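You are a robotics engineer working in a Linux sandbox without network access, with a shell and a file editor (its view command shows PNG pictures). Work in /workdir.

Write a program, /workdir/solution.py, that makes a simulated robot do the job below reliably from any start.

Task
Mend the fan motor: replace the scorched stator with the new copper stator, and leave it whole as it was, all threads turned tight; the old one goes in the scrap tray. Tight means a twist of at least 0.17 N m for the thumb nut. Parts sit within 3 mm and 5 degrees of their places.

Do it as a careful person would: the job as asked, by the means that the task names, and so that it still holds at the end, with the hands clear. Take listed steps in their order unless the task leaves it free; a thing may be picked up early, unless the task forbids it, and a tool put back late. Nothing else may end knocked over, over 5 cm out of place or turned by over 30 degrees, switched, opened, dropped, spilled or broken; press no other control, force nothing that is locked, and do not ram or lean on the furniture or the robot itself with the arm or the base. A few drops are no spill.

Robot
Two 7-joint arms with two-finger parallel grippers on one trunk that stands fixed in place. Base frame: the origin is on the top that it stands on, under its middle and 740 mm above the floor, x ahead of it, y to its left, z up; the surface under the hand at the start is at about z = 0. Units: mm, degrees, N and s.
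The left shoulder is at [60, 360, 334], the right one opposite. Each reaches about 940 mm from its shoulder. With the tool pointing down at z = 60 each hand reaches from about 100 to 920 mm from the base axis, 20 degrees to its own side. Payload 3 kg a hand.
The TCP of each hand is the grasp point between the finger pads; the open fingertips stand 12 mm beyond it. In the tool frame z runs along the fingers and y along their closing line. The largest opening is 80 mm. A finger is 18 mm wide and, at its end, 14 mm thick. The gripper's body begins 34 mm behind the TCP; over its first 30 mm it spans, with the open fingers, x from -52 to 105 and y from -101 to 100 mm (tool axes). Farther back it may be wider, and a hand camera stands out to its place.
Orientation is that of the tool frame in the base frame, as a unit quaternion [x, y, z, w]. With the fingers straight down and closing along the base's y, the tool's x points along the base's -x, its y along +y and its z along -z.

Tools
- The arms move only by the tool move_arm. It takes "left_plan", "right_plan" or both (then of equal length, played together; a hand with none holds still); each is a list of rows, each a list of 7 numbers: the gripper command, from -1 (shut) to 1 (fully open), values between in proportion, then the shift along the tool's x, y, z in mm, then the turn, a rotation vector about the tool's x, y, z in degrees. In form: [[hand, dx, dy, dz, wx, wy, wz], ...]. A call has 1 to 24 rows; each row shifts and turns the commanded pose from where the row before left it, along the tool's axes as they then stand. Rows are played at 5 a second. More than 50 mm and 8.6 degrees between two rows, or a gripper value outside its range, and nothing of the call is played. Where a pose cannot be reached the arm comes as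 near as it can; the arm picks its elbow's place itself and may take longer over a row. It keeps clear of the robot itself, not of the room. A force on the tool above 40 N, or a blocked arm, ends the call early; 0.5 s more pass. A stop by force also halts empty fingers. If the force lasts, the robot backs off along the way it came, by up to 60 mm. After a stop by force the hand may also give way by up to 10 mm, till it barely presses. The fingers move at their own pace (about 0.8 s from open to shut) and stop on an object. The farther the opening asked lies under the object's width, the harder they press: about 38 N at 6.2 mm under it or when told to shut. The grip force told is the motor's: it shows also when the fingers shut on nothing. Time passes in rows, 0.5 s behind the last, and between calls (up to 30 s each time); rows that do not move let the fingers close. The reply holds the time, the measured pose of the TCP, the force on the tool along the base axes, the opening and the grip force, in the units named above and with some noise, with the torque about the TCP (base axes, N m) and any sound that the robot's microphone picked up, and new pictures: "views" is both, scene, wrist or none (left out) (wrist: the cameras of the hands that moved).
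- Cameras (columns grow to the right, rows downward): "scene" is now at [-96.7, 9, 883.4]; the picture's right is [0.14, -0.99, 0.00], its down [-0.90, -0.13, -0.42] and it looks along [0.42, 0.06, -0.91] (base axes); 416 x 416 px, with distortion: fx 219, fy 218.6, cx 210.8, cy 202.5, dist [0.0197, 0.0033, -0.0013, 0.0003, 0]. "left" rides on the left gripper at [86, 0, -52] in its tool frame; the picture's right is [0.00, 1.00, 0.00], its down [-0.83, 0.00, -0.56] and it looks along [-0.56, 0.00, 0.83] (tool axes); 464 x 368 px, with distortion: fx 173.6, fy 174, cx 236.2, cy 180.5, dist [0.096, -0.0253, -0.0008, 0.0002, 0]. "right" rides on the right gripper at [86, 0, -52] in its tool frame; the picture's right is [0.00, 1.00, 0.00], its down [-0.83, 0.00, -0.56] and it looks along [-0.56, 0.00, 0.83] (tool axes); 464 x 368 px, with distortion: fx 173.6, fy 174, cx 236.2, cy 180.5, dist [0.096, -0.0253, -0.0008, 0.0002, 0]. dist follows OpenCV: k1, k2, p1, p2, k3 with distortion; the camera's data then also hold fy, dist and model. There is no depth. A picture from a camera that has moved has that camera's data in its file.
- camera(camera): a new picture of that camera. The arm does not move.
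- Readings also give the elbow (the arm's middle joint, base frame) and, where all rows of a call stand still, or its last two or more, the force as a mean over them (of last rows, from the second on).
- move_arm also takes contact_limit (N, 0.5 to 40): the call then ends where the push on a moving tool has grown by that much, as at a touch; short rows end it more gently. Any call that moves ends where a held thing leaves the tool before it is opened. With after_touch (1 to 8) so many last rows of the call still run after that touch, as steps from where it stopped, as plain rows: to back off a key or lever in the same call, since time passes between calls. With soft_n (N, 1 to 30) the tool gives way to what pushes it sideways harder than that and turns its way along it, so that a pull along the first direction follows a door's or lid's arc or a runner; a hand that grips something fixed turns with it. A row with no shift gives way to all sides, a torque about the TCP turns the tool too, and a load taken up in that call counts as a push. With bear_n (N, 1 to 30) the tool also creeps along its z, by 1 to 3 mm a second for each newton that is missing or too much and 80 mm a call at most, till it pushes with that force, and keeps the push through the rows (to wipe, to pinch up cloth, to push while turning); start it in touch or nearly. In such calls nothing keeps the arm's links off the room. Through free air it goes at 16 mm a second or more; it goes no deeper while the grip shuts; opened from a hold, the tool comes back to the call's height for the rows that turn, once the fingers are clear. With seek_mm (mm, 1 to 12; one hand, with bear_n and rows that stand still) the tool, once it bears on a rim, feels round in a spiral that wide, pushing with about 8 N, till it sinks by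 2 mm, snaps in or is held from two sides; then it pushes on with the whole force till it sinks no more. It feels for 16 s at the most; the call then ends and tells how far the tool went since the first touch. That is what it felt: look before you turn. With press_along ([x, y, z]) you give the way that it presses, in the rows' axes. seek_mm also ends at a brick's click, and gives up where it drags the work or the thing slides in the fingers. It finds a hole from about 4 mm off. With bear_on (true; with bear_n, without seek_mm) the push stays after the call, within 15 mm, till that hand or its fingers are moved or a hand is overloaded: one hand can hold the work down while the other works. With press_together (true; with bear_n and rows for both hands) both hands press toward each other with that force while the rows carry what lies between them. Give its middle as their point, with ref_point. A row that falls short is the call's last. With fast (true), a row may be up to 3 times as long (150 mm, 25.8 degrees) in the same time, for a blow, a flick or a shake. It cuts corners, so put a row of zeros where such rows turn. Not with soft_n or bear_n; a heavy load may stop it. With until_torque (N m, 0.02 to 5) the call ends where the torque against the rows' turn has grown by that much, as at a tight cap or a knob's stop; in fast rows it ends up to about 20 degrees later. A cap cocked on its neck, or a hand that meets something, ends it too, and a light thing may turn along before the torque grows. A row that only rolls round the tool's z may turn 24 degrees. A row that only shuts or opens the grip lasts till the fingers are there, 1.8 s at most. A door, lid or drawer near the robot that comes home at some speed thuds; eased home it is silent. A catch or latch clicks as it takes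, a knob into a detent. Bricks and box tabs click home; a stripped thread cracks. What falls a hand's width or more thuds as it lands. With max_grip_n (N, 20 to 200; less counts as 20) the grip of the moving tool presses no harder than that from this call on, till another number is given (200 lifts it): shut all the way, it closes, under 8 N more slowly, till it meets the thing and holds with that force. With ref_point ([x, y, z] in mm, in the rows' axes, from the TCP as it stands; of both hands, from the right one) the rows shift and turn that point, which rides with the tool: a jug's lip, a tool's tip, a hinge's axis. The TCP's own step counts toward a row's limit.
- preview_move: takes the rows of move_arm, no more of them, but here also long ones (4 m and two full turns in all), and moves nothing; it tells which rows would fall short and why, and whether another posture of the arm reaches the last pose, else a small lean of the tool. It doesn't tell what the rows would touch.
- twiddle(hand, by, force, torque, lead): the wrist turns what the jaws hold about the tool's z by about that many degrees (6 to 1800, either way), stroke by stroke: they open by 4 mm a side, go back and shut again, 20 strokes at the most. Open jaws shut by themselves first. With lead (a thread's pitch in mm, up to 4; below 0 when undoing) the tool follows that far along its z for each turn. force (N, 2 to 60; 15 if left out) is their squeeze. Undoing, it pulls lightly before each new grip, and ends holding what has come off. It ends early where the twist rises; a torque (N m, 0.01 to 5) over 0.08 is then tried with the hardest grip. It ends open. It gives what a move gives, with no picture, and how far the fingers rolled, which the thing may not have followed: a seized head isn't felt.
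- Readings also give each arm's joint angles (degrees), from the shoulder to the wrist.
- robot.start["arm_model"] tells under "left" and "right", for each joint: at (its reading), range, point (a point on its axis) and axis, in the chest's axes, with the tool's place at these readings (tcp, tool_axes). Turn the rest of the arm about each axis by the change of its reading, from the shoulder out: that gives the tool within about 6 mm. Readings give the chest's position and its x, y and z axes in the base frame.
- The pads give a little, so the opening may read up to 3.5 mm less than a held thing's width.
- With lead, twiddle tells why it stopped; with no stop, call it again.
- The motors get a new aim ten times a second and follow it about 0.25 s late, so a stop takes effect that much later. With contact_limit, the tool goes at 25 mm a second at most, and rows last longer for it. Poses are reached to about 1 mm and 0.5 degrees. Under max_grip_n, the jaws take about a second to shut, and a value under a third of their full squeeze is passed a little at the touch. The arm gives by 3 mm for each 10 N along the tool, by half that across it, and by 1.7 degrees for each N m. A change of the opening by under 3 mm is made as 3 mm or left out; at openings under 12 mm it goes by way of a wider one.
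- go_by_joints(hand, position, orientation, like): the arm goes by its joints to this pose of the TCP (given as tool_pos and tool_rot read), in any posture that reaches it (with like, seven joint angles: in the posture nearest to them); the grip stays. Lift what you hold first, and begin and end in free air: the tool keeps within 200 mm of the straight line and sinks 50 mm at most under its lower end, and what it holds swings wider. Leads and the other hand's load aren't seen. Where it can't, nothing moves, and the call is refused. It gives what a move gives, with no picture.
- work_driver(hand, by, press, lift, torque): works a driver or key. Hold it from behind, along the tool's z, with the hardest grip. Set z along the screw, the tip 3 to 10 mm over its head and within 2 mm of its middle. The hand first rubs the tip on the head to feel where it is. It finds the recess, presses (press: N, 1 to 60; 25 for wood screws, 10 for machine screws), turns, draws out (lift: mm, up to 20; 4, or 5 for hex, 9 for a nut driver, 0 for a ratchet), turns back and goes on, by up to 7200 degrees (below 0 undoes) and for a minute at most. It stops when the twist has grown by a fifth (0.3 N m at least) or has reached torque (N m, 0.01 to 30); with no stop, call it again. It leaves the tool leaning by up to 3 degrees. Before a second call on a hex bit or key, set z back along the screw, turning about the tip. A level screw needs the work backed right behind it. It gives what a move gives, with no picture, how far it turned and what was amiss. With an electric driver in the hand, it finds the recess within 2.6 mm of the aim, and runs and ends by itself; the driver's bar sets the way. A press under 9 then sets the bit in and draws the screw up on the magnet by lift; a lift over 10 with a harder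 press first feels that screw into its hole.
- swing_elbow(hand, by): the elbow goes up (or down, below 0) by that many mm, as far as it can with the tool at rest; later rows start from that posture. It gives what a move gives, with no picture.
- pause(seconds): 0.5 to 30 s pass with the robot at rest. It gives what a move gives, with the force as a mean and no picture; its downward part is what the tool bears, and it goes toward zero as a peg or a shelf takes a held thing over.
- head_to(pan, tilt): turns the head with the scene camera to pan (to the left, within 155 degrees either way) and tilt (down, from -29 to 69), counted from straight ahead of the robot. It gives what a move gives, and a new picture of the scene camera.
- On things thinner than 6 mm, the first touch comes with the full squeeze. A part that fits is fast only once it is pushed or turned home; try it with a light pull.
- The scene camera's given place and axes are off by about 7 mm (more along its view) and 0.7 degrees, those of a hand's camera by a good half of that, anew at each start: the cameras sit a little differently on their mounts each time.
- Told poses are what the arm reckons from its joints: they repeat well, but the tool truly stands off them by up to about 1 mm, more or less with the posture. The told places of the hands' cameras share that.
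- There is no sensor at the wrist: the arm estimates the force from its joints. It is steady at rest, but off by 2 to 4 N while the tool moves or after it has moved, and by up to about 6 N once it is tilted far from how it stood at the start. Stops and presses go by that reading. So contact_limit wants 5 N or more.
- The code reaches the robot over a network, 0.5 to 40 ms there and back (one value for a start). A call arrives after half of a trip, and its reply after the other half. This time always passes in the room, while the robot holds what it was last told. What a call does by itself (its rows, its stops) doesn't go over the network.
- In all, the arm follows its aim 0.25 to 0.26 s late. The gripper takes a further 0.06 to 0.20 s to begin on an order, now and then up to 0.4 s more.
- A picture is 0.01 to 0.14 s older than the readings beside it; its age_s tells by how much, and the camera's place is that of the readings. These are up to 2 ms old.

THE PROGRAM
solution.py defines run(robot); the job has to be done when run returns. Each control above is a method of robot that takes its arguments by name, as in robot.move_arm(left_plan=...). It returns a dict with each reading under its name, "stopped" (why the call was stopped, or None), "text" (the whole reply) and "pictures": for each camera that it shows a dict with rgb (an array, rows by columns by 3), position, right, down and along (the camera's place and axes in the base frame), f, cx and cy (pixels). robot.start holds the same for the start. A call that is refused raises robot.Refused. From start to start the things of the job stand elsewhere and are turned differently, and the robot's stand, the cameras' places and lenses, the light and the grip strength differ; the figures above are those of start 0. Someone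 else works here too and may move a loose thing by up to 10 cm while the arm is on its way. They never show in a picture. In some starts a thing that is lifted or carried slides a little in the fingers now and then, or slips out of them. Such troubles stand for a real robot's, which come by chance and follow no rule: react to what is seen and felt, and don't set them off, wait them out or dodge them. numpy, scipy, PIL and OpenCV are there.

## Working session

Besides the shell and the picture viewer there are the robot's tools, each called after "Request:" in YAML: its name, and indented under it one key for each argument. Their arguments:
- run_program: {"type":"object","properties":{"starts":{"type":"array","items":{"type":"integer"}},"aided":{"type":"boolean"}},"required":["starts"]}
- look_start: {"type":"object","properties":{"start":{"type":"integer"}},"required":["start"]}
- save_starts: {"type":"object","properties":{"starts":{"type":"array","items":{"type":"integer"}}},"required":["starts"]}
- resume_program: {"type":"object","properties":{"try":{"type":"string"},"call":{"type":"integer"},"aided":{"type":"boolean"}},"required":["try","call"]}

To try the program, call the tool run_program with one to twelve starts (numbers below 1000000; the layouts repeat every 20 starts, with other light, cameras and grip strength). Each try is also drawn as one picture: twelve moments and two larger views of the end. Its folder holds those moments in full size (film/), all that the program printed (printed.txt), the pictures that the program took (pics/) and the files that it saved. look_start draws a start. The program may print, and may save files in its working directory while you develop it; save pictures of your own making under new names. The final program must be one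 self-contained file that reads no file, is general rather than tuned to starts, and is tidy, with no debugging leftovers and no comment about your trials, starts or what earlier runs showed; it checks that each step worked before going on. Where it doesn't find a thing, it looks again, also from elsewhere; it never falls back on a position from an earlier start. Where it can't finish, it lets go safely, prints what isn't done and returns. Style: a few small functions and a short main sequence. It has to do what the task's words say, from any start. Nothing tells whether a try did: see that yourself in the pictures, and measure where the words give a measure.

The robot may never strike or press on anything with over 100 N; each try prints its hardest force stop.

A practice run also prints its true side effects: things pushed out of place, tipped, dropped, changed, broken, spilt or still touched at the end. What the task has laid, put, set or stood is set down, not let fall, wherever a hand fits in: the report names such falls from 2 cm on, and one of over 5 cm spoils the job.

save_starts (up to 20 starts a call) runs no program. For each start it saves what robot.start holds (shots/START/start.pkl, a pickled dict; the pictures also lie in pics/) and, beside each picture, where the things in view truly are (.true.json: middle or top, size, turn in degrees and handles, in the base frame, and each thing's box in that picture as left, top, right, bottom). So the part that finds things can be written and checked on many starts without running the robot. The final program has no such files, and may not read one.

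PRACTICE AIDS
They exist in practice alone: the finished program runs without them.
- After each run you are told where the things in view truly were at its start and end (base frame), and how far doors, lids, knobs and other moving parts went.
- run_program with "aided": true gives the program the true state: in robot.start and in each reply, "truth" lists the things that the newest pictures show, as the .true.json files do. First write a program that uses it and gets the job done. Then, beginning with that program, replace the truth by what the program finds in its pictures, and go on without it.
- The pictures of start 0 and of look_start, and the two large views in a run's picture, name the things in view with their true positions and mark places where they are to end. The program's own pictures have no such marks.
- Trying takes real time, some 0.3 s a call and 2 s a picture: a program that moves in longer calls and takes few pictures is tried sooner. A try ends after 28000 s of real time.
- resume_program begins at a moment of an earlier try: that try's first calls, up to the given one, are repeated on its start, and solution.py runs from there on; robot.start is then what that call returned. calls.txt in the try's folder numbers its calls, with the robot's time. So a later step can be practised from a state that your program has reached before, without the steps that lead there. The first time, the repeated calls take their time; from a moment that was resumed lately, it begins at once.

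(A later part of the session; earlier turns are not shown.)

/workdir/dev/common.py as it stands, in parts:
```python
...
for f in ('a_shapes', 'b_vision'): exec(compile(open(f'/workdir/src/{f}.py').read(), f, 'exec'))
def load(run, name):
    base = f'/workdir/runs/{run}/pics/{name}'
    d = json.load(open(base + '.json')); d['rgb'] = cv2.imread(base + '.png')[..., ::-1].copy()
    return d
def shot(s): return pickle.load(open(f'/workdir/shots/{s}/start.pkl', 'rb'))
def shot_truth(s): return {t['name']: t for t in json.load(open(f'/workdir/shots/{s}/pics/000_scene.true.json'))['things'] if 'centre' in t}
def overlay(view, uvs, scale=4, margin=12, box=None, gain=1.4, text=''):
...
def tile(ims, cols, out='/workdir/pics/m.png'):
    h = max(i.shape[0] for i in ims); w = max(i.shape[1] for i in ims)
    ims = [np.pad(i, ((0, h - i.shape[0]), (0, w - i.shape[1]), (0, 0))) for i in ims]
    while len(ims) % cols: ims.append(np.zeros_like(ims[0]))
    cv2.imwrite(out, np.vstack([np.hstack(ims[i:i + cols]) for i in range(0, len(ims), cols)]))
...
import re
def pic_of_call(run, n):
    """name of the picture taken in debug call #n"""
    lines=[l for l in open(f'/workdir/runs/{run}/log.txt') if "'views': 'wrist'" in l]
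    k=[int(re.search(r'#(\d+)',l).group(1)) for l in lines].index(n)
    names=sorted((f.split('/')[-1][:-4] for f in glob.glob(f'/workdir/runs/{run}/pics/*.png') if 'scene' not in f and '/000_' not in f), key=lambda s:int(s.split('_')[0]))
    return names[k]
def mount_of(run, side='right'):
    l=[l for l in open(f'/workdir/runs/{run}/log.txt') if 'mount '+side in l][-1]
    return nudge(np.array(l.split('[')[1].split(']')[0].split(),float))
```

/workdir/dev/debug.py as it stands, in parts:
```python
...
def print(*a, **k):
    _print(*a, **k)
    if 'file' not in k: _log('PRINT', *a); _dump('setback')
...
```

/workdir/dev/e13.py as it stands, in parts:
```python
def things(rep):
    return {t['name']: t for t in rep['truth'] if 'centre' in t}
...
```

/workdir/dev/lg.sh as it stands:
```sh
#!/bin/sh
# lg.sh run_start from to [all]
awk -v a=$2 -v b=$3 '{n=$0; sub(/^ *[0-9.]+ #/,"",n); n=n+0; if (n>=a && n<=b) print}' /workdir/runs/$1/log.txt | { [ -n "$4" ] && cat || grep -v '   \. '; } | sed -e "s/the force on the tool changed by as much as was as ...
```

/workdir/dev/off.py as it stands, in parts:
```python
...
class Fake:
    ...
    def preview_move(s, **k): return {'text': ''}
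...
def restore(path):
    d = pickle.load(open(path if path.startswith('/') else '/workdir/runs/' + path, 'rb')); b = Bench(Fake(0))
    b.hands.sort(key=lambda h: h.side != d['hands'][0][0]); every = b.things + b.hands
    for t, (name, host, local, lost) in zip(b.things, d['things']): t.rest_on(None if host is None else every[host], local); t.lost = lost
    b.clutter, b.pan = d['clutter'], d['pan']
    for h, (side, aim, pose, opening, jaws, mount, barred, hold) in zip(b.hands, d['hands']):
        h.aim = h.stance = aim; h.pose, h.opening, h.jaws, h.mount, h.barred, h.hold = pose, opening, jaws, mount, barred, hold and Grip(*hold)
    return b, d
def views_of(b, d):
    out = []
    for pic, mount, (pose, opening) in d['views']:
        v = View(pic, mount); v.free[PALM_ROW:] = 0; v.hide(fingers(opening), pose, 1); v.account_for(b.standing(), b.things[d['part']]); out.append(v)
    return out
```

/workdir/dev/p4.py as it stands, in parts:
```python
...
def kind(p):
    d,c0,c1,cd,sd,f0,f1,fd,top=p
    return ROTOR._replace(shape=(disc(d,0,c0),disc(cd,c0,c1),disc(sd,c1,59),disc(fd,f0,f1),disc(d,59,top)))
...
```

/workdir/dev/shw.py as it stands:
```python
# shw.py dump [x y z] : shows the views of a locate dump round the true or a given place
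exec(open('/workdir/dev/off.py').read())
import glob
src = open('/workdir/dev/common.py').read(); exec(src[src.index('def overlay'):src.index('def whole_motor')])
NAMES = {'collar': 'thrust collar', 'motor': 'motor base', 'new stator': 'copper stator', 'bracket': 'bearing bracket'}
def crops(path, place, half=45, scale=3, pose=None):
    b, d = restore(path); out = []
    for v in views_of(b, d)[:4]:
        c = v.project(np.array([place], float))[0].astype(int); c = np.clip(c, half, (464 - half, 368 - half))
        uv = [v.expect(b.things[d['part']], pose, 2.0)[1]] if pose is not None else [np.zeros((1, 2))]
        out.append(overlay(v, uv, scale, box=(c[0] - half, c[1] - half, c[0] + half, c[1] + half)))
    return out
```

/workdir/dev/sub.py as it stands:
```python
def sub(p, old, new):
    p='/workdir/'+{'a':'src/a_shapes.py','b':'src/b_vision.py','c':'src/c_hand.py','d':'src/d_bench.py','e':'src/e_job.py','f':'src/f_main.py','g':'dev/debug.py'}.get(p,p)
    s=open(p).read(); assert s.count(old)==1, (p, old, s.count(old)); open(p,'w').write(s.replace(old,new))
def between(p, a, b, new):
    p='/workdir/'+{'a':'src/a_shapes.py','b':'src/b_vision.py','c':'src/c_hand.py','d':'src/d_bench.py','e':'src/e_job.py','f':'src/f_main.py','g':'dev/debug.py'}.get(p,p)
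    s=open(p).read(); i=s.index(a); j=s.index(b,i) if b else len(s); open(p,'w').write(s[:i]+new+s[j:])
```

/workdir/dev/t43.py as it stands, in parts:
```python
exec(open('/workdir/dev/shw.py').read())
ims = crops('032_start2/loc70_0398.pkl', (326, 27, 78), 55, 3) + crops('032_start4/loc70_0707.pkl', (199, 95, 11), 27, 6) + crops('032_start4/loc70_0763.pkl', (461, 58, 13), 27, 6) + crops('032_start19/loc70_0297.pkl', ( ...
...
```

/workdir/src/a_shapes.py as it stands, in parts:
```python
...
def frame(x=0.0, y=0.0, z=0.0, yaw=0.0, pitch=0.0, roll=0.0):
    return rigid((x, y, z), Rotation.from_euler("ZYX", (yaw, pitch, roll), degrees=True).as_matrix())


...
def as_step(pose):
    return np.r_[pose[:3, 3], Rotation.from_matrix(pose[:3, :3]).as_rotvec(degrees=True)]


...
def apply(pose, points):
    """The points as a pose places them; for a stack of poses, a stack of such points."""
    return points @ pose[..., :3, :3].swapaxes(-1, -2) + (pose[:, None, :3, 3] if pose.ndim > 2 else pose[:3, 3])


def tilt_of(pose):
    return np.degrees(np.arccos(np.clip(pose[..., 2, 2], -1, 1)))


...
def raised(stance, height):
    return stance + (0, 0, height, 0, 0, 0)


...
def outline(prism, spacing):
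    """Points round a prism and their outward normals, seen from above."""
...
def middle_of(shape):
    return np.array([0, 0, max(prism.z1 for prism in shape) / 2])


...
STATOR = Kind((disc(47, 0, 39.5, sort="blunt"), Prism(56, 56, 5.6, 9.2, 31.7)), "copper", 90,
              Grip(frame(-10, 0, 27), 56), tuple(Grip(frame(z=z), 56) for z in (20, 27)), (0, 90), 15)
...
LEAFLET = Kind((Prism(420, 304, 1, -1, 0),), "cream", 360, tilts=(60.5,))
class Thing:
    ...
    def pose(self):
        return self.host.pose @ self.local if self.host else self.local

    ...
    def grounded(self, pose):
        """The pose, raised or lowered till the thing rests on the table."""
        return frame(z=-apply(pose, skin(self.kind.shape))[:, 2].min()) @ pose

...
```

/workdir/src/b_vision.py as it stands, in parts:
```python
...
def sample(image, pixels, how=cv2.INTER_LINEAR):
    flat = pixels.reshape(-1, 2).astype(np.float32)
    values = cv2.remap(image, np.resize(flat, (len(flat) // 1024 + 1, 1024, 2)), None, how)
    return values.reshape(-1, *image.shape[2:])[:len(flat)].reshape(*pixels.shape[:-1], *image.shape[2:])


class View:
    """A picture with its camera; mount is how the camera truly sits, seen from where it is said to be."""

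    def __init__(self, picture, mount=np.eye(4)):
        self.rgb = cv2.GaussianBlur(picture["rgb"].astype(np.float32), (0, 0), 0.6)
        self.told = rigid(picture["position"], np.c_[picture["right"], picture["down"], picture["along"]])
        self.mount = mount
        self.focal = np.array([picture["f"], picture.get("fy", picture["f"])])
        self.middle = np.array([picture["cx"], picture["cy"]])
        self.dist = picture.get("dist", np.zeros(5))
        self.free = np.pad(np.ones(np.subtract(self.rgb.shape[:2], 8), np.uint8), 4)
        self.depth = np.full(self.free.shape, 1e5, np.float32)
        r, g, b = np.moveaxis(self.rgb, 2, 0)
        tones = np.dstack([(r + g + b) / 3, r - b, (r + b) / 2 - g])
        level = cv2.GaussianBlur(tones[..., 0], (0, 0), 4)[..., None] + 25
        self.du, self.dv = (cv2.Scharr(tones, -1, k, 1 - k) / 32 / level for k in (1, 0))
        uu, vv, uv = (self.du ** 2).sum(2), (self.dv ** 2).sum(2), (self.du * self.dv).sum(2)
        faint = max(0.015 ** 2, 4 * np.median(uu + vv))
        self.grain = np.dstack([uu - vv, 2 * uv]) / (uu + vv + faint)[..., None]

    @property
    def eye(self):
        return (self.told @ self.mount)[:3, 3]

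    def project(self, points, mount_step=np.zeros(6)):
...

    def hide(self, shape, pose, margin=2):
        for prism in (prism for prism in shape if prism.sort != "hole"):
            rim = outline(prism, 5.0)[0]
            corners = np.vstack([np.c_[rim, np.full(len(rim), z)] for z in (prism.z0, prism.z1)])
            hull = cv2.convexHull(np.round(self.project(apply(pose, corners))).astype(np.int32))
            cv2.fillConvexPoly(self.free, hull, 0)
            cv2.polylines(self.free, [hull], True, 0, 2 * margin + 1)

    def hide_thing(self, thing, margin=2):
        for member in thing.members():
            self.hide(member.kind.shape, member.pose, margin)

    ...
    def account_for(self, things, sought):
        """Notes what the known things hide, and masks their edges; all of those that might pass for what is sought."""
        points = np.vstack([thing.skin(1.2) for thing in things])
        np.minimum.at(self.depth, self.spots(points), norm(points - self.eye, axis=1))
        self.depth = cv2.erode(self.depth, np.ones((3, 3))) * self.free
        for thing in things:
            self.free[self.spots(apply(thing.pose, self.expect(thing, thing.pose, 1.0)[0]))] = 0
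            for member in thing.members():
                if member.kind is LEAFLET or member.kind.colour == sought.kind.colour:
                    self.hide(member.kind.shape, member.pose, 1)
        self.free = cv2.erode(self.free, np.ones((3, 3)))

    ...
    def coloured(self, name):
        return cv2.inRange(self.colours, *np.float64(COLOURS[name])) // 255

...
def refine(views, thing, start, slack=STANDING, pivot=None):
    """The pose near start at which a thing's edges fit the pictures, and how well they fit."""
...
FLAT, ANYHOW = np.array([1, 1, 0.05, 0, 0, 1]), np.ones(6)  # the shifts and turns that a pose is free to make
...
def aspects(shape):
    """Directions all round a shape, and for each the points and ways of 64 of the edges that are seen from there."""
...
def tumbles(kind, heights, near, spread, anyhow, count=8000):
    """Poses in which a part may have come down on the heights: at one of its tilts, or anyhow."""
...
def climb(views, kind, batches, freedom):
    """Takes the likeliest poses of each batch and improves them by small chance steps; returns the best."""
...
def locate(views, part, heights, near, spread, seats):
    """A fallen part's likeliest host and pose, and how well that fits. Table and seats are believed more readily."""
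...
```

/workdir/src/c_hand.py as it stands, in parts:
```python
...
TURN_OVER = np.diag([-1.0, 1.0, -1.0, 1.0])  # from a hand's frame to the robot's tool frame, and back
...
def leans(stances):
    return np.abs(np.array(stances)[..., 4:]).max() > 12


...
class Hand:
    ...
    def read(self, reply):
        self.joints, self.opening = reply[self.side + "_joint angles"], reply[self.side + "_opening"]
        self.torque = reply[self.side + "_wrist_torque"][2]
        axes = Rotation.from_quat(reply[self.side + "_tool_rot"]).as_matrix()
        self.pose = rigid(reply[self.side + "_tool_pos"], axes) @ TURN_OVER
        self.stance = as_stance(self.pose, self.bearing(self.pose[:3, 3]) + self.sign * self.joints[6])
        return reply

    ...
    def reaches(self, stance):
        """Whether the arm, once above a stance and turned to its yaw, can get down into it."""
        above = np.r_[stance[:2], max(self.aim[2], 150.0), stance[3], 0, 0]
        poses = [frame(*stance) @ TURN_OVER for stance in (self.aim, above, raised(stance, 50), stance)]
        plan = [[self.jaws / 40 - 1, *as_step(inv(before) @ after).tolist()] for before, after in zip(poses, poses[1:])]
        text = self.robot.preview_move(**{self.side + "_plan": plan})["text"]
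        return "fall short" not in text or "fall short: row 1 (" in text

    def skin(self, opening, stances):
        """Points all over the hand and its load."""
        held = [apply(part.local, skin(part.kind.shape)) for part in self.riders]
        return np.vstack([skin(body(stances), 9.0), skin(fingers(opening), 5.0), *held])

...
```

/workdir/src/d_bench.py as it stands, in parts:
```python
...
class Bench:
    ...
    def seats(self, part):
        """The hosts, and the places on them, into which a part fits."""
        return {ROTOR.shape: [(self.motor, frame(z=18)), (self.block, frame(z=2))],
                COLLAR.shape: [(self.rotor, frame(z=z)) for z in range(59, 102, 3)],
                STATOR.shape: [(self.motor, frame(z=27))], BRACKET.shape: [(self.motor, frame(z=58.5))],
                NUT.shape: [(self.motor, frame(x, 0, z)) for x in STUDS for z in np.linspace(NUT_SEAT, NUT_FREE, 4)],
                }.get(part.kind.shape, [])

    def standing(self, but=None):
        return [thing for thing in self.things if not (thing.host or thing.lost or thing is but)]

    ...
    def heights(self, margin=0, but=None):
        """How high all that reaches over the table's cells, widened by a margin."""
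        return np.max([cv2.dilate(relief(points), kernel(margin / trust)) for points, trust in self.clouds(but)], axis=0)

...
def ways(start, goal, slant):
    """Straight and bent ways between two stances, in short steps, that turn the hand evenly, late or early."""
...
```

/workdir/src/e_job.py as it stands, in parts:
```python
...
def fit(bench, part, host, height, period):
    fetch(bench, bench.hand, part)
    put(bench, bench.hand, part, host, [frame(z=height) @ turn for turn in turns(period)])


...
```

```bash
cd /workdir && python3 - <<'E'
exec(open('dev/sub.py').read())
between('c', '    def reaches(self', '    def skin(self, opening', '''    def reaches(self, stance):
        """Whether the arm, once above a stance and turned to its yaw, can get down into it."""
        above = np.r_[stance[:2], max(self.aim[2], 150.0), stance[3], 0, 0]
        poses = [frame(*s) @ TURN_OVER for s in (self.aim, (self.aim + above) / 2, above, raised(stance, 50), stance)]
        plan = [[self.jaws / 40 - 1, *as_step(inv(before) @ after).tolist()] for before, after in zip(poses, poses[1:])]
        text = self.robot.preview_move(**{self.side + "_plan": plan})["text"]
        any_posture = "(row 1" in text or "(row 2" in text or not leans(stance)
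        return "4 (row" not in text or (any_posture and "another posture" in text)

''')
E
dev/lg.sh 032_start11 536 552 all | cut -c1-170; ls runs/032_start11/*.pkl
```

```text
1008.6 #536 r move 13 [276.9 47.3 174.8 -13.6 0.0 0.1] o 34.4 F [-0.1 1.5 0.2] Tz -0.15 q [64 0 -2 144 0 34 75] 
1009.4 #537 r move 1 pic [276.8 47.4 174.7 -13.6 0.0 0.1] o 34.4 F [-0.1 1.4 0.2] Tz -0.15 q [64 0 -2 144 0 34 75] 
1009.4 #537 pick_out motor True [0.61] [ 311.2 102.4 -0.4 -102.7 0. 0. ] err [ 1.2 1.4 -0.4] yaw 0.3 tilt 0
1009.4 #538 preview row 1 2 3 (row 1: the arm would meet the robot's body; short by 37.0 mm and 40.0 degrees; another posture of the arm reaches the last pose)
1009.4 #538 PRINT Trying again: the right hand has no room at [322. 149.].
1025.3 #539 r move 24 [270.3 -0.5 310.0 104.8 -0.2 -0.0] o 34.4 F [0.7 0.4 0.6] Tz -0.09 q [65 -21 -5 144 -2 56 -43] 
1026.6 #540 r move 4 [270.7 -0.4 399.7 104.8 -0.2 -0.0] o 34.4 F [-1.2 0.6 0.7] Tz -0.09 q [64 -25 -4 134 -1 70 -43] 
1029.6 #541 r go_b 0 {'hand': 'right'} [468.2 -468.7 744.4 30.4 0.1 0.0] o 34.4 F [0.9 2.0 0.2] Tz -0.15 q [51 0 -66 52 0 128 -45] 
1032.7 #542 r go_b 0 {'hand': 'right'} [270.0 0.6 399.2 104.7 0.3 -0.1] o 34.4 F [0.5 0.9 0.7] Tz -0.26 q [58 -25 1 134 0 70 -45] 
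1032.7 #542 range [-10. 225.]
1038.2 #544 r move 24 [312.5 125.2 167.4 -154.8 0.2 -0.2] o 34.4 F [0.2 0.4 -0.1] Tz -0.22 q [56 13 6 127 -2 38 -141] 
1039.5 #545 r move 4 [321.1 149.7 167.5 -134.7 0.1 -0.5] o 34.4 F [0.3 -0.5 -0.1] Tz 0.04 q [53 17 9 122 -3 40 -160] 
1040.3 #546 r move 1 pic [320.6 149.8 167.4 -134.7 0.1 -0.5] o 34.4 F [0.9 -0.1 0.6] Tz 0.02 q [53 17 9 122 -3 40 -160] 
1040.3 #546 spot motor False [0. 0.04] [ 311.2 102.4 -0.4 -102.7] err [ 1.2 1.4 -0.4] yaw 0.3 tilt 0
1043.3 #547 r move 5 cl [320.7 149.3 187.4 -134.7 0.1 -0.5] o 34.4 F [-0.5 0.4 -0.4] Tz -0.03 q [53 15 9 122 -3 43 -160] 
1049.0 #548 r move 24 [292.3 82.1 175.3 66.2 -0.1 -0.1] o 34.4 F [0.7 1.2 -0.1] Tz -0.29 q [64 5 -1 137 0 36 -4] 
1052.1 #549 r move 13 [277.8 48.9 175.6 -13.4 0.2 -0.0] o 34.4 F [0.2 1.9 1.2] Tz -0.09 q [64 0 -2 144 0 35 75] 
1052.8 #550 r move 1 pic [277.8 49.0 175.5 -13.3 0.2 -0.1] o 34.4 F [0.2 1.9 1.1] Tz -0.11 q [64 0 -2 144 0 35 75] 
1052.8 #550 pick_out motor True [0.6] [ 311.1 102.3 -0.5 -102.7 0. 0. ] err [ 1.1 1.3 -0.5] yaw 0.3 tilt 0
1052.8 #551 preview row 1 2 3 (row 1: the arm would meet the robot's body; short by 36.0 mm and 40.0 degrees; another posture of the arm reaches the last pose)
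1052.8 #551 PRINT Trying again: the right hand has no room at [322. 149.].
1068.4 #552 r move 24 [269.9 -0.3 325.8 105.0 -0.0 -0.3] o 34.4 F [0.8 0.4 1.4] Tz -0.07 q [65 -22 -5 143 -2 59 -43] 
runs/032_start11/loc25_0302.pkl
runs/032_start11/loc25_0333.pkl
runs/032_start11/loc25_0427.pkl
runs/032_start11/loc70_0293.pkl
runs/032_start11/loc70_0333.pkl
runs/032_start11/loc70_0418.pkl
runs/032_start11/setback_0273.pkl
runs/032_start11/setback_0349.pkl
runs/032_start11/setback_0351.pkl
runs/032_start11/setback_0395.pkl
runs/032_start11/setback_0524.pkl
runs/032_start11/setback_0538.pkl
runs/032_start11/setback_0551.pkl
runs/032_start11/setback_0564.pkl
runs/032_start11/setback_0577.pkl
```

```bash
cd /workdir && cat > /tmp/t.py <<'E'
exec(open('/workdir/dev/shw.py').read())
import json, re
exec(src[src.index('def load'):src.index('def shot(')]); exec(src[src.index('def pic_of_call'):src.index('def mount_of')])
b, d = restore('032_start11/setback_0551.pkl')
pic = load('032_start11', pic_of_call('032_start11', 546))
h = b.hand; h.pose = frame(320.6, 149.8, 167.4, -134.7, 0.1, -0.5)
for t in b.standing(b.motor):
    v = View(pic, h.mount); f0 = v.free.sum()
    v.hide_thing(t); print(t.name, t.pose[:3,3].round(), 'hides %.2f' % (1 - v.free.sum() / f0), norm(t.pose[:2,3]-v.eye[:2]).round(), norm(b.motor.pose[:2,3]-v.eye[:2]).round())
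v = View(pic, h.mount); print(v.fit(b.motor, b.motor.pose), v.eye)
E
python3 /tmp/t.py
```

```text
leaflet [506. 172. 134.] hides 0.62 130.0 131.0
scrap tray [120. 121.   0.] hides 0.03 277.0 131.0
rotor block [310. 321.   0.] hides 0.05 130.0 131.0
thumb nut [ 372. -131.   -0.] hides 0.00 343.0 131.0
0.6190110156477141 [381.8 212.3 219.9]
```

```bash
cd /workdir && python3 - <<'E'
exec(open('dev/sub.py').read())
between('b', '    def hide(self, shape, pose, margin=2):', '    def hide_thing', '''    def hide(self, shape, pose, margin=2):
        for prism in (prism for prism in shape if prism.sort != "hole"):
            rim = outline(prism, 5.0)[0]
            corners = apply(pose, np.vstack([np.c_[rim, np.full(len(rim), z)] for z in (prism.z0, prism.z1)]))
            corners = corners[(corners - self.eye) @ self.told[:3, 2] > 1]
            if len(corners):
                hull = cv2.convexHull(np.round(self.project(corners)).astype(np.int32))
                cv2.fillConvexPoly(self.free, hull, 0)
                cv2.polylines(self.free, [hull], True, 0, 2 * margin + 1)

''')
sub('b', '''                if member.kind is LEAFLET or member.kind.colour == sought.kind.colour:
                    self.hide(member.kind.shape, member.pose, 1)
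''', '''                if member.kind is LEAFLET or member.kind.colour == sought.kind.colour:
                    self.hide(member.kind.shape, member.pose @ frame(y=25 * (member.kind is LEAFLET)), 1)
''')
E
python3 /tmp/t.py
cat > /tmp/t2.py <<'E'
exec(open('/workdir/dev/shw.py').read())
ims = []
for path in ('032_start4/loc70_0707.pkl', '032_start2/loc70_0209.pkl', '032_start4/loc25_0676.pkl', '032_start4/loc70_0763.pkl'):
    b, d = restore(path); part = b.things[d['part']]
    t = min([t for t in d['truth'] if t['name'] == 'thumb nut' and 'centre' in t], key=lambda t: norm(np.array(t['centre'][:2]) - d['near']))
    print(path, t, d['near'])
    for v in views_of(b, d)[:4]:
        c = np.clip(v.project(np.array([t['centre']], float))[0].astype(int), 24, (440, 344))
        im = overlay(v, [np.zeros((1, 2))], 4, box=(c[0] - 24, c[1] - 24, c[0] + 24, c[1] + 24))
        m = cv2.resize(v.coloured('brass')[c[1] - 24:c[1] + 24, c[0] - 24:c[0] + 24], None, fx=4, fy=4, interpolation=0)
        cs = cv2.findContours(m, cv2.RETR_LIST, cv2.CHAIN_APPROX_NONE)[0]; cv2.drawContours(im, cs, -1, (255, 0, 0), 1)
        ims.append(im)
tile(ims, 4)
E
ls runs/032_start2/*.pkl | tr '\n' ' '; python3 /tmp/t2.py
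```

```text
leaflet [506. 172. 134.] hides 0.16 130.0 131.0
scrap tray [120. 121.   0.] hides 0.03 277.0 131.0
rotor block [310. 321.   0.] hides 0.05 130.0 131.0
thumb nut [ 372. -131.   -0.] hides 0.00 343.0 131.0
0.6190110156477141 [381.8 212.3 219.9]
runs/032_start2/loc25_0145.pkl runs/032_start2/loc25_0185.pkl runs/032_start2/loc25_0209.pkl runs/032_start2/loc25_0506.pkl runs/032_start2/loc25_0713.pkl runs/032_start2/loc25_0806.pkl runs/032_start2/loc25_0928.pkl runs/032_start2/loc25_0996.pkl runs/032_start2/loc25_1185.pkl runs/032_start2/loc70_0136.pkl runs/032_start2/loc70_0185.pkl runs/032_start2/loc70_0197.pkl runs/032_start2/loc70_0398.pkl runs/032_start2/loc70_0413.pkl runs/032_start2/loc70_0428.pkl runs/032_start2/loc70_0443.pkl runs/032_start2/loc70_0463.pkl runs/032_start2/loc70_0472.pkl runs/032_start2/loc70_0520.pkl runs/032_start2/loc70_0529.pkl runs/032_start2/loc70_0541.pkl runs/032_start2/loc70_0557.pkl runs/032_start2/loc70_0569.pkl runs/032_start2/loc70_0588.pkl runs/032_start2/loc70_0597.pkl runs/032_start2/loc70_0613.pkl runs/032_start2/loc70_0636.pkl runs/032_start2/loc70_0651.pkl runs/032_start2/loc70_0666.pkl runs/032_start2/loc70_0675.pkl runs/032_start2/loc70_0692.pkl runs/032_start2/loc70_0701.pkl runs/032_start2/loc70_0726.pkl runs/032_start2/loc70_0735.pkl runs/032_start2/loc70_0751.pkl runs/032_start2/loc70_0764.pkl runs/032_start2/loc70_0777.pkl runs/032_start2/loc70_0801.pkl runs/032_start2/loc70_0818.pkl runs/032_start2/loc70_0834.pkl runs/032_start2/loc70_0861.pkl runs/032_start2/loc70_0870.pkl runs/032_start2/loc70_0882.pkl runs/032_start2/loc70_0897.pkl runs/032_start2/loc70_0917.pkl runs/032_start2/loc70_0940.pkl runs/032_start2/loc70_0953.pkl runs/032_start2/loc70_0968.pkl runs/032_start2/loc70_0983.pkl runs/032_start2/loc70_1005.pkl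 runs/032_start2/loc70_1018.pkl runs/032_start2/loc70_1041.pkl runs/032_start2/loc70_1050.pkl runs/032_start2/loc70_1067.pkl runs/032_start2/loc70_1086.pkl runs/032_start2/loc70_1095.pkl runs/032_start2/loc70_1104.pkl runs/032_start2/loc70_1113.pkl runs/032_start2/loc70_1130.pkl runs/032_start2/loc70_1139.pkl runs/032_start2/loc70_1148.pkl runs/032_start2/loc70_1157.pkl runs/032_start2/loc70_1172.pkl runs/032_start2/loc70_1194.pkl runs/032_start2/loc70_1207.pkl runs/032_start2/loc70_1230.pkl runs/032_start2/loc70_1239.pkl runs/032_start2/loc70_1259.pkl runs/032_start2/nogrip_0156.pkl runs/032_start2/setback_0116.pkl runs/032_start2/setback_0243.pkl runs/032_start2/setback_0371.pkl runs/032_start2/setback_0620.pkl runs/032_start2/setback_0841.pkl runs/032_start2/setback_1071.pkl runs/032_start2/setback_1263.pkl 032_start4/loc70_0707.pkl {'name': 'thumb nut', 'centre': [199.0, 95.0, 11.0], 'size': [24.0, 24.0, 14.0], 'yaw': 120.0, 'tilt': 90, 'foot_top_z': [-5.0, 27.0]} [200.  92.]Traceback (most recent call last):
  File "/tmp/t2.py", line 4, in <module>
    b, d = restore(path); part = b.things[d['part']]
           ~~~~~~~^^^^^^
  File "<string>", line 17, in restore
FileNotFoundError: [Errno 2] No such file or directory: '/workdir/runs/032_start2/loc70_0209.pkl'
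```

```bash
cd /workdir && sed -i 's#032_start2/loc70_0209#032_start2/loc25_0209#' /tmp/t2.py && python3 /tmp/t2.py
```

```text
032_start4/loc70_0707.pkl {'name': 'thumb nut', 'centre': [199.0, 95.0, 11.0], 'size': [24.0, 24.0, 14.0], 'yaw': 120.0, 'tilt': 90, 'foot_top_z': [-5.0, 27.0]} [200.  92.]
032_start2/loc25_0209.pkl {'name': 'thumb nut', 'centre': [164.0, 76.0, 11.0], 'size': [24.0, 24.0, 14.0], 'yaw': 134.0, 'tilt': 90, 'foot_top_z': [-5.0, 27.0]} [161.6  74.9]
032_start4/loc25_0676.pkl {'name': 'thumb nut', 'centre': [388.0, -53.0, 11.0], 'size': [24.0, 24.0, 14.0], 'yaw': 30.0, 'tilt': 90, 'foot_top_z': [-5.0, 27.0]} [385.5 -51.7]
032_start4/loc70_0763.pkl {'name': 'thumb nut', 'centre': [461.0, 58.0, 13.0], 'size': [24.0, 24.0, 14.0], 'yaw': 143.0, 'tilt': 126, 'foot_top_z': [-4.0, 30.0]} [368.1 123.5]
```

View /workdir/pics/m.png

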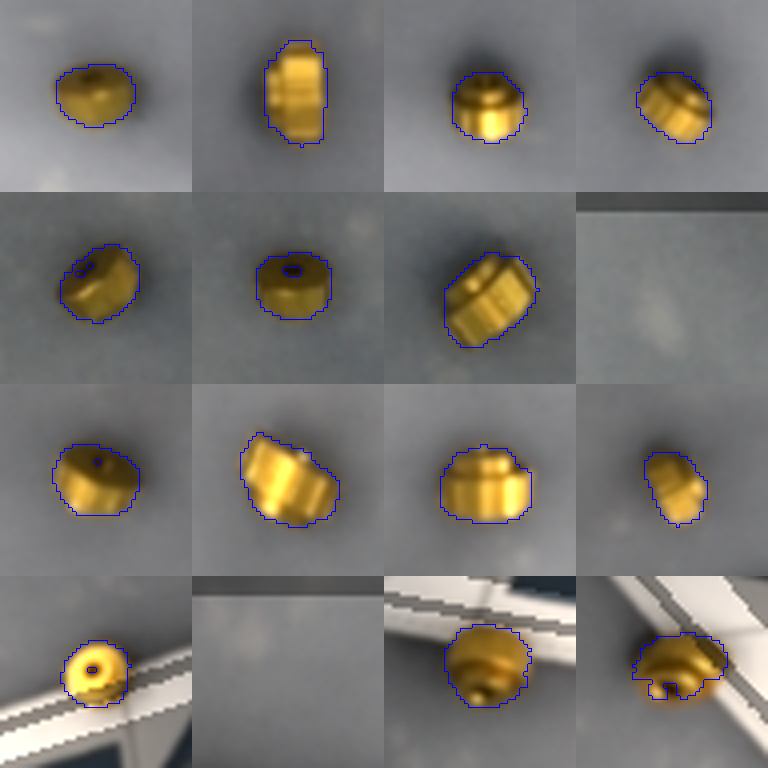

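```bash
cd /workdir && cat > dev/t50.py <<'E'
# t50.py NAMES [max] : runs locate on the saved cases
exec(open('/workdir/dev/off.py').read())
import glob, os
from multiprocessing import Pool
cv2.setNumThreads(1)
NAMES = {'collar': 'thrust collar', 'motor': 'motor base', 'new stator': 'copper stator', 'bracket': 'bearing bracket'}
def case(path):
    b, d = restore(path); part = b.things[d['part']]
    others = [t.middle for t in b.things if t.name == part.name and t is not part and not t.lost]
    ts = [t for t in d['truth'] if t['name'] == NAMES.get(part.name, part.name) and 'centre' in t and all(norm(o - t['centre']) > 8 for o in others)]
    t = min(ts, key=lambda t: norm(np.array(t['centre'][:2]) - d['near']), default=None)
    return b, d, part, t
def work(path):
    b, d, part, t = case(path); t0 = time.time()
    host, local, fit = locate(views_of(b, d), part, cv2.erode(b.heights(), np.ones((2, 2))), d['near'], d['spread'], b.seats(part))
    pose = host.pose @ local if host else local; c = apply(pose, middle_of(part.kind.shape))
    return '%-28s %-9s v%d fit %.2f %-6s tilt %3.0f | %s  %.0fs' % (path[14:-4], part.name[:9], len(d['views']), fit, host.name[:6] if host else '-', tilt_of(pose),
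        'true tilt %3s z %3.0f err %s off %.0f' % (t['tilt'], t['centre'][2], np.round(c - t['centre'], 1), norm(np.array(t['centre'][:2]) - d['near'])) if t else 'absent', time.time() - t0)
if __name__ == '__main__':
    if os.path.exists('/tmp/patch.py'): exec(open('/tmp/patch.py').read())
    names, most = sys.argv[1].split(','), int(sys.argv[2]); near, far, seen = [], [], set()
    for path in sorted(glob.glob('/workdir/runs/%s_start*/loc*.pkl' % (sys.argv[3] if len(sys.argv) > 3 else '0[3-9][0-9]'))):
        b, d, part, t = case(path)
        if part.name not in names: continue
        if t and norm(np.array(t['centre'][:2]) - d['near']) < 110:
            key = (path.split('/')[3], *np.round(np.array(t['centre']) / 6))
            if key not in seen and d['spread'] == 70: near.append(path); seen.add(key)
        else: far.append(path)
    with Pool(2) as p:
        for line in p.imap(work, near + far[::max(1, len(far) // max(most, 1))][:most]): print(line, flush=True)
E
rm -f /tmp/patch.py; export OMP_NUM_THREADS=1 OPENBLAS_NUM_THREADS=1; time python3 dev/t50.py 'thumb nut,collar' 8
```

```text
032_start0/loc70_0201        thumb nut v4 fit 0.87 -      tilt   0 | true tilt   0 z   7 err [-0.  -0.  -2.3] off 1  14s
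032_start0/loc70_0318        thumb nut v4 fit 0.86 -      tilt   0 | true tilt   0 z   7 err [ 0.4  0.7 -1.8] off 61  14s
032_start0/loc70_0439        thumb nut v4 fit 0.88 -      tilt   0 | true tilt   0 z   7 err [ 0.5 -0.2 -1.5] off 0  14s
032_start16/loc70_0522       collar    v4 fit 0.45 rotor  tilt   0 | true tilt   0 z  66 err [ 0.3 -1.6 -0.7] off 2  14s
032_start19/loc70_0297       thumb nut v4 fit 0.09 -      tilt  90 | true tilt   0 z 102 err [ 26.6  34.8 -89.5] off 96  14s
032_start2/loc70_0136        thumb nut v4 fit 0.61 -      tilt  90 | true tilt  90 z  11 err [-0.9  0.3 -0.5] off 76  14s
032_start2/loc70_0185        thumb nut v4 fit 0.55 -      tilt  95 | true tilt  90 z  11 err [-0.2  0.5 -0.6] off 0  14s
032_start4/loc70_0112        thumb nut v4 fit 0.90 -      tilt   0 | true tilt   0 z   7 err [-0.3 -0.6 -1. ] off 103  14s
032_start4/loc70_0151        thumb nut v4 fit 0.88 -      tilt   0 | true tilt   0 z   7 err [-0.1 -1.1 -1.7] off 1  13s
032_start4/loc70_0337        collar    v4 fit 0.84 -      tilt   0 | true tilt 180 z   5 err [-0.  -1.2 -0.9] off 78  13s
032_start4/loc70_0676        thumb nut v4 fit 0.59 -      tilt  28 | true tilt  90 z  11 err [-1.3 -1.2 -5.6] off 13  13s
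032_start4/loc70_0707        thumb nut v4 fit 0.55 -      tilt   0 | true tilt  90 z  11 err [-3.3 -2.7 -3.5] off 3  12s
032_start4/loc70_0790        thumb nut v4 fit 0.56 -      tilt   0 | true tilt 126 z  13 err [ 2.2 -0.6 -4.8] off 59  13s
032_start6/loc70_0226        thumb nut v4 fit 0.85 -      tilt   0 | true tilt   0 z   7 err [ 0.8  0.2 -1. ] off 91  13s
032_start6/loc70_0266        thumb nut v4 fit 0.90 -      tilt   0 | true tilt   0 z   7 err [ 1.6 -0.2 -1. ] off 1  13s
032_start6/loc70_0350        collar    v4 fit 0.46 rotor  tilt   0 | true tilt   0 z  82 err [ 0.6 -0.4  0.6] off 1  13s
032_start0/loc70_0141        thumb nut v4 fit 0.78 -      tilt   0 | true tilt   0 z   7 err [0.1 0.1 0.1] off 118  12s
032_start19/loc70_0441       thumb nut v4 fit 0.30 -      tilt  54 | true tilt   0 z 102 err [ 304.5 -567.1  -90.2] off 641  12s
032_start19/loc70_0649       thumb nut v4 fit 0.31 -      tilt 112 | true tilt   0 z 102 err [ 313.3 -575.5  -58.6] off 641  12s
032_start19/loc70_0857       thumb nut v4 fit 0.28 -      tilt  54 | true tilt   0 z 102 err [ 298.2 -593.8  -91.1] off 641  12s
032_start19/loc70_1065       thumb nut v4 fit 0.28 -      tilt  54 | true tilt   0 z 102 err [ 297.7 -594.5  -92.1] off 641  12s
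032_start4/loc70_0922        thumb nut v4 fit 0.14 -      tilt  54 | true tilt 126 z  13 err [-112.9 -531.3   -0.5] off 398  12s
032_start4/loc70_1130        thumb nut v4 fit 0.14 -      tilt  54 | true tilt 126 z  13 err [-114.  -531.5   -0.7] off 398  12s
032_start4/loc70_1330        thumb nut v4 fit 0.13 -      tilt  54 | true tilt 126 z  13 err [-113.7 -531.3   -0.9] off 398  12s
real	2m38.498s
user	4m55.165s
sys	0m15.048s
```

```bash
cd /workdir && cp -r src src_v032 && python3 - <<'E'
exec(open('dev/sub.py').read())
sub('b', '''        uu, vv, uv = (self.du ** 2).sum(2), (self.dv ** 2).sum(2), (self.du * self.dv).sum(2)
        faint = max(0.015 ** 2, 4 * np.median(uu + vv))
        self.grain = np.dstack([uu - vv, 2 * uv]) / (uu + vv + faint)[..., None]
''', '''        self.grain = grain(self.du, self.dv, 0.015)
''')
sub('b', '''class View:
''', '''def grain(du, dv, faint):
    """From the slopes of a picture's tones: which way its edges run, as doubled angles, and how clear they are."""
    uu, vv, uv = (du ** 2).sum(2), (dv ** 2).sum(2), (du * dv).sum(2)
    return np.dstack([uu - vv, 2 * uv]) / (uu + vv + max(faint ** 2, 4 * np.median(uu + vv)))[..., None]


class View:
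''')
E
cat > /tmp/patch.py <<'E'
import os
W, OUT, SAT = [float(x) for x in os.environ.get('P', '1 1 0.33').split()]
def traces(view, kind, blur):
    reach = 29 if kind is STATOR else 5
    mask = view.coloured(kind.colour)
    lines = view.grain * np.float32((0.3 + 0.7 * cv2.dilate(mask, np.ones((reach, reach))))[..., None])
    bare = np.zeros(mask.shape, np.float32)
    if kind.colour == 'brass':
        tint = cv2.GaussianBlur(cv2.erode(mask, cv2.getStructuringElement(cv2.MORPH_CROSS, (3, 3))) * np.float32(0.5) + mask * np.float32(0.5), (0, 0), 0.8)
        lines = (lines + W * grain(*(cv2.Scharr(tint, -1, k, 1 - k)[..., None] / 32 for k in (1, 0)), 0.1)) / (1 + 0.5 * W)
        bare = OUT * np.float32(1 - mask)
    return np.dstack([cv2.GaussianBlur(np.dstack([lines, bare]) * view.free[..., None], (0, 0), blur), view.depth])
def likeness(views, fields, shape, poses, count):
    (sides, points, ways), total, seen = aspects(shape), 0, 0
    for view, field in zip(views, fields):
        eyes = np.einsum("nij,ni->nj", poses[:, :3, :3], view.eye - poses[:, :3, 3]) - middle_of(shape)
        side = (eyes @ sides.T).argmax(1)
        placed = apply(poses, points[side, :count])
        pixels = view.project(placed)
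        du, dv = np.moveaxis(view.project(apply(poses, points[side, :count] + ways[side, :count])) - pixels, -1, 0)
        cos, sin, bare, depth = np.moveaxis(sample(field, pixels, cv2.INTER_NEAREST), -1, 0)
        in_sight = norm(placed - view.eye, axis=-1) < depth + 6
        total += (in_sight * ((cos * (dv * dv - du * du) - sin * 2 * du * dv) / (du * du + dv * dv + 1e-9) - bare)).sum(1)
        seen += in_sight.sum(1)
    return total / np.maximum(seen, 0.7 * count * len(views))
E
export OMP_NUM_THREADS=1 OPENBLAS_NUM_THREADS=1; time P='1 0.5 0' python3 dev/t50.py 'thumb nut,collar' 4
```

```text
032_start0/loc70_0201        thumb nut v4 fit 0.91 -      tilt   0 | true tilt   0 z   7 err [-0.  -0.  -2.3] off 1  12s
032_start0/loc70_0318        thumb nut v4 fit 0.92 -      tilt   0 | true tilt   0 z   7 err [ 0.4  0.7 -1.8] off 61  12s
032_start0/loc70_0439        thumb nut v4 fit 0.95 -      tilt   0 | true tilt   0 z   7 err [ 0.6 -0.2 -1.5] off 0  13s
032_start16/loc70_0522       collar    v4 fit 0.49 rotor  tilt   0 | true tilt   0 z  66 err [ 0.3 -1.6 -0.7] off 2  14s
032_start19/loc70_0297       thumb nut v4 fit 0.05 -      tilt  54 | true tilt   0 z 102 err [255.9 186.9 -91.4] off 96  13s
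032_start2/loc70_0136        thumb nut v4 fit 0.55 -      tilt  90 | true tilt  90 z  11 err [-0.9  0.3 -0.5] off 76  13s
032_start2/loc70_0185        thumb nut v4 fit 0.40 -      tilt  90 | true tilt  90 z  11 err [-0.9 -0.  -0.7] off 0  13s
032_start4/loc70_0112        thumb nut v4 fit 0.94 -      tilt   0 | true tilt   0 z   7 err [-0.3 -0.6 -1. ] off 103  13s
032_start4/loc70_0151        thumb nut v4 fit 0.95 -      tilt   0 | true tilt   0 z   7 err [-0.  -1.1 -1.8] off 1  13s
032_start4/loc70_0337        collar    v4 fit 0.90 -      tilt   0 | true tilt 180 z   5 err [ 0.  -1.2 -0.9] off 78  13s
032_start4/loc70_0676        thumb nut v4 fit 0.37 -      tilt   0 | true tilt  90 z  11 err [-2.4  3.2 -2.7] off 13  13s
032_start4/loc70_0707        thumb nut v4 fit 0.47 -      tilt   0 | true tilt  90 z  11 err [-3.4 -2.8 -3.5] off 3  13s
032_start4/loc70_0790        thumb nut v4 fit 0.50 -      tilt  20 | true tilt 126 z  13 err [ 3.5 -0.1 -5.8] off 59  12s
032_start6/loc70_0226        thumb nut v4 fit 0.92 -      tilt   0 | true tilt   0 z   7 err [ 0.8  0.2 -1. ] off 91  12s
032_start6/loc70_0266        thumb nut v4 fit 0.95 -      tilt   0 | true tilt   0 z   7 err [ 1.5 -0.2 -1. ] off 1  13s
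032_start6/loc70_0350        collar    v4 fit 0.48 rotor  tilt   0 | true tilt   0 z  82 err [ 0.6 -0.4  0.6] off 1  14s
032_start0/loc70_0141        thumb nut v4 fit 0.73 -      tilt   0 | true tilt   0 z   7 err [ 0.1  0.2 -0. ] off 118  13s
032_start19/loc70_0649       thumb nut v4 fit 0.09 -      tilt  39 | true tilt   0 z 102 err [ 261.8 -587.2  -51.2] off 641  13s
032_start19/loc70_1065       thumb nut v4 fit 0.14 -      tilt  39 | true tilt   0 z 102 err [ 266.5 -570.9  -47.7] off 641  13s
032_start4/loc70_1130        thumb nut v4 fit 0.00 motor  tilt   0 | true tilt 126 z  13 err [-91.9  66.1  88.6] off 398  13s
real	2m10.503s
user	4m3.787s
sys	0m12.437s
```

```bash
cd /workdir && cat > /tmp/t3.py <<'E'
exec(open('/workdir/dev/shw.py').read())
exec(open('/tmp/patch.py').read())
ims = []
for path, c, tilt in (('032_start4/loc70_0707.pkl', (199, 95, 11), 90), ('032_start4/loc25_0676.pkl', (388, -53, 11), 90), ('032_start4/loc70_0790.pkl', (461, 58, 13), 126)):
    b, d = restore(path); part = b.things[d['part']]; views = views_of(b, d)
    for tl in (0, tilt):
        kind = part.kind._replace(tilts=(tl,))
        pose = climb(views, kind, (tumbles(kind, 0 * b.heights(), c[:2], 4, False) for _ in range(2)), FLAT)
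        f = [traces(v, part.kind, 0.6) for v in views]
        p2 = refine(views, part, part.grounded(pose))[0]
        print(path, tl, likeness(views, f, kind.shape, np.array([pose, p2]), 64).round(2), apply(pose, middle_of(kind.shape)) - c, [likeness([v], [g], kind.shape, pose[None], 64)[0].round(2) for v, g in zip(views, f)])
    ims += crops(path, c, 24, 4, pose)
tile(ims, 4)
E
P='1 0.5 0' python3 /tmp/t3.py
```

```text
032_start4/loc70_0707.pkl 0 [0.5 0.5] [-2.5 -2.4 -3.9] [np.float64(0.49), np.float64(0.36), np.float64(0.65), np.float64(0.45)]
032_start4/loc70_0707.pkl 90 [0.4 0.4] [ 0.2 -0.9  0.6] [np.float64(0.53), np.float64(0.44), np.float64(0.36), np.float64(0.34)]
032_start4/loc25_0676.pkl 0 [0.4 0.4] [-2.1  1.9 -3.9] [np.float64(0.57), np.float64(0.32), np.float64(0.52), np.float64(0.32)]
032_start4/loc25_0676.pkl 90 [0.5 0.4] [-0.4 -1.   0.5] [np.float64(0.6), np.float64(0.52), np.float64(0.38), np.float64(0.31)]
032_start4/loc70_0790.pkl 0 [0.5 0.4] [ 1.9 -0.4 -5.9] [np.float64(0.69), np.float64(0.38), np.float64(0.49), np.float64(0.4)]
032_start4/loc70_0790.pkl 126 [0.3 0.3] [ 1.9 -1.4 -0.3] [np.float64(0.43), np.float64(0.41), np.float64(0.44), np.float64(0.14)]
```

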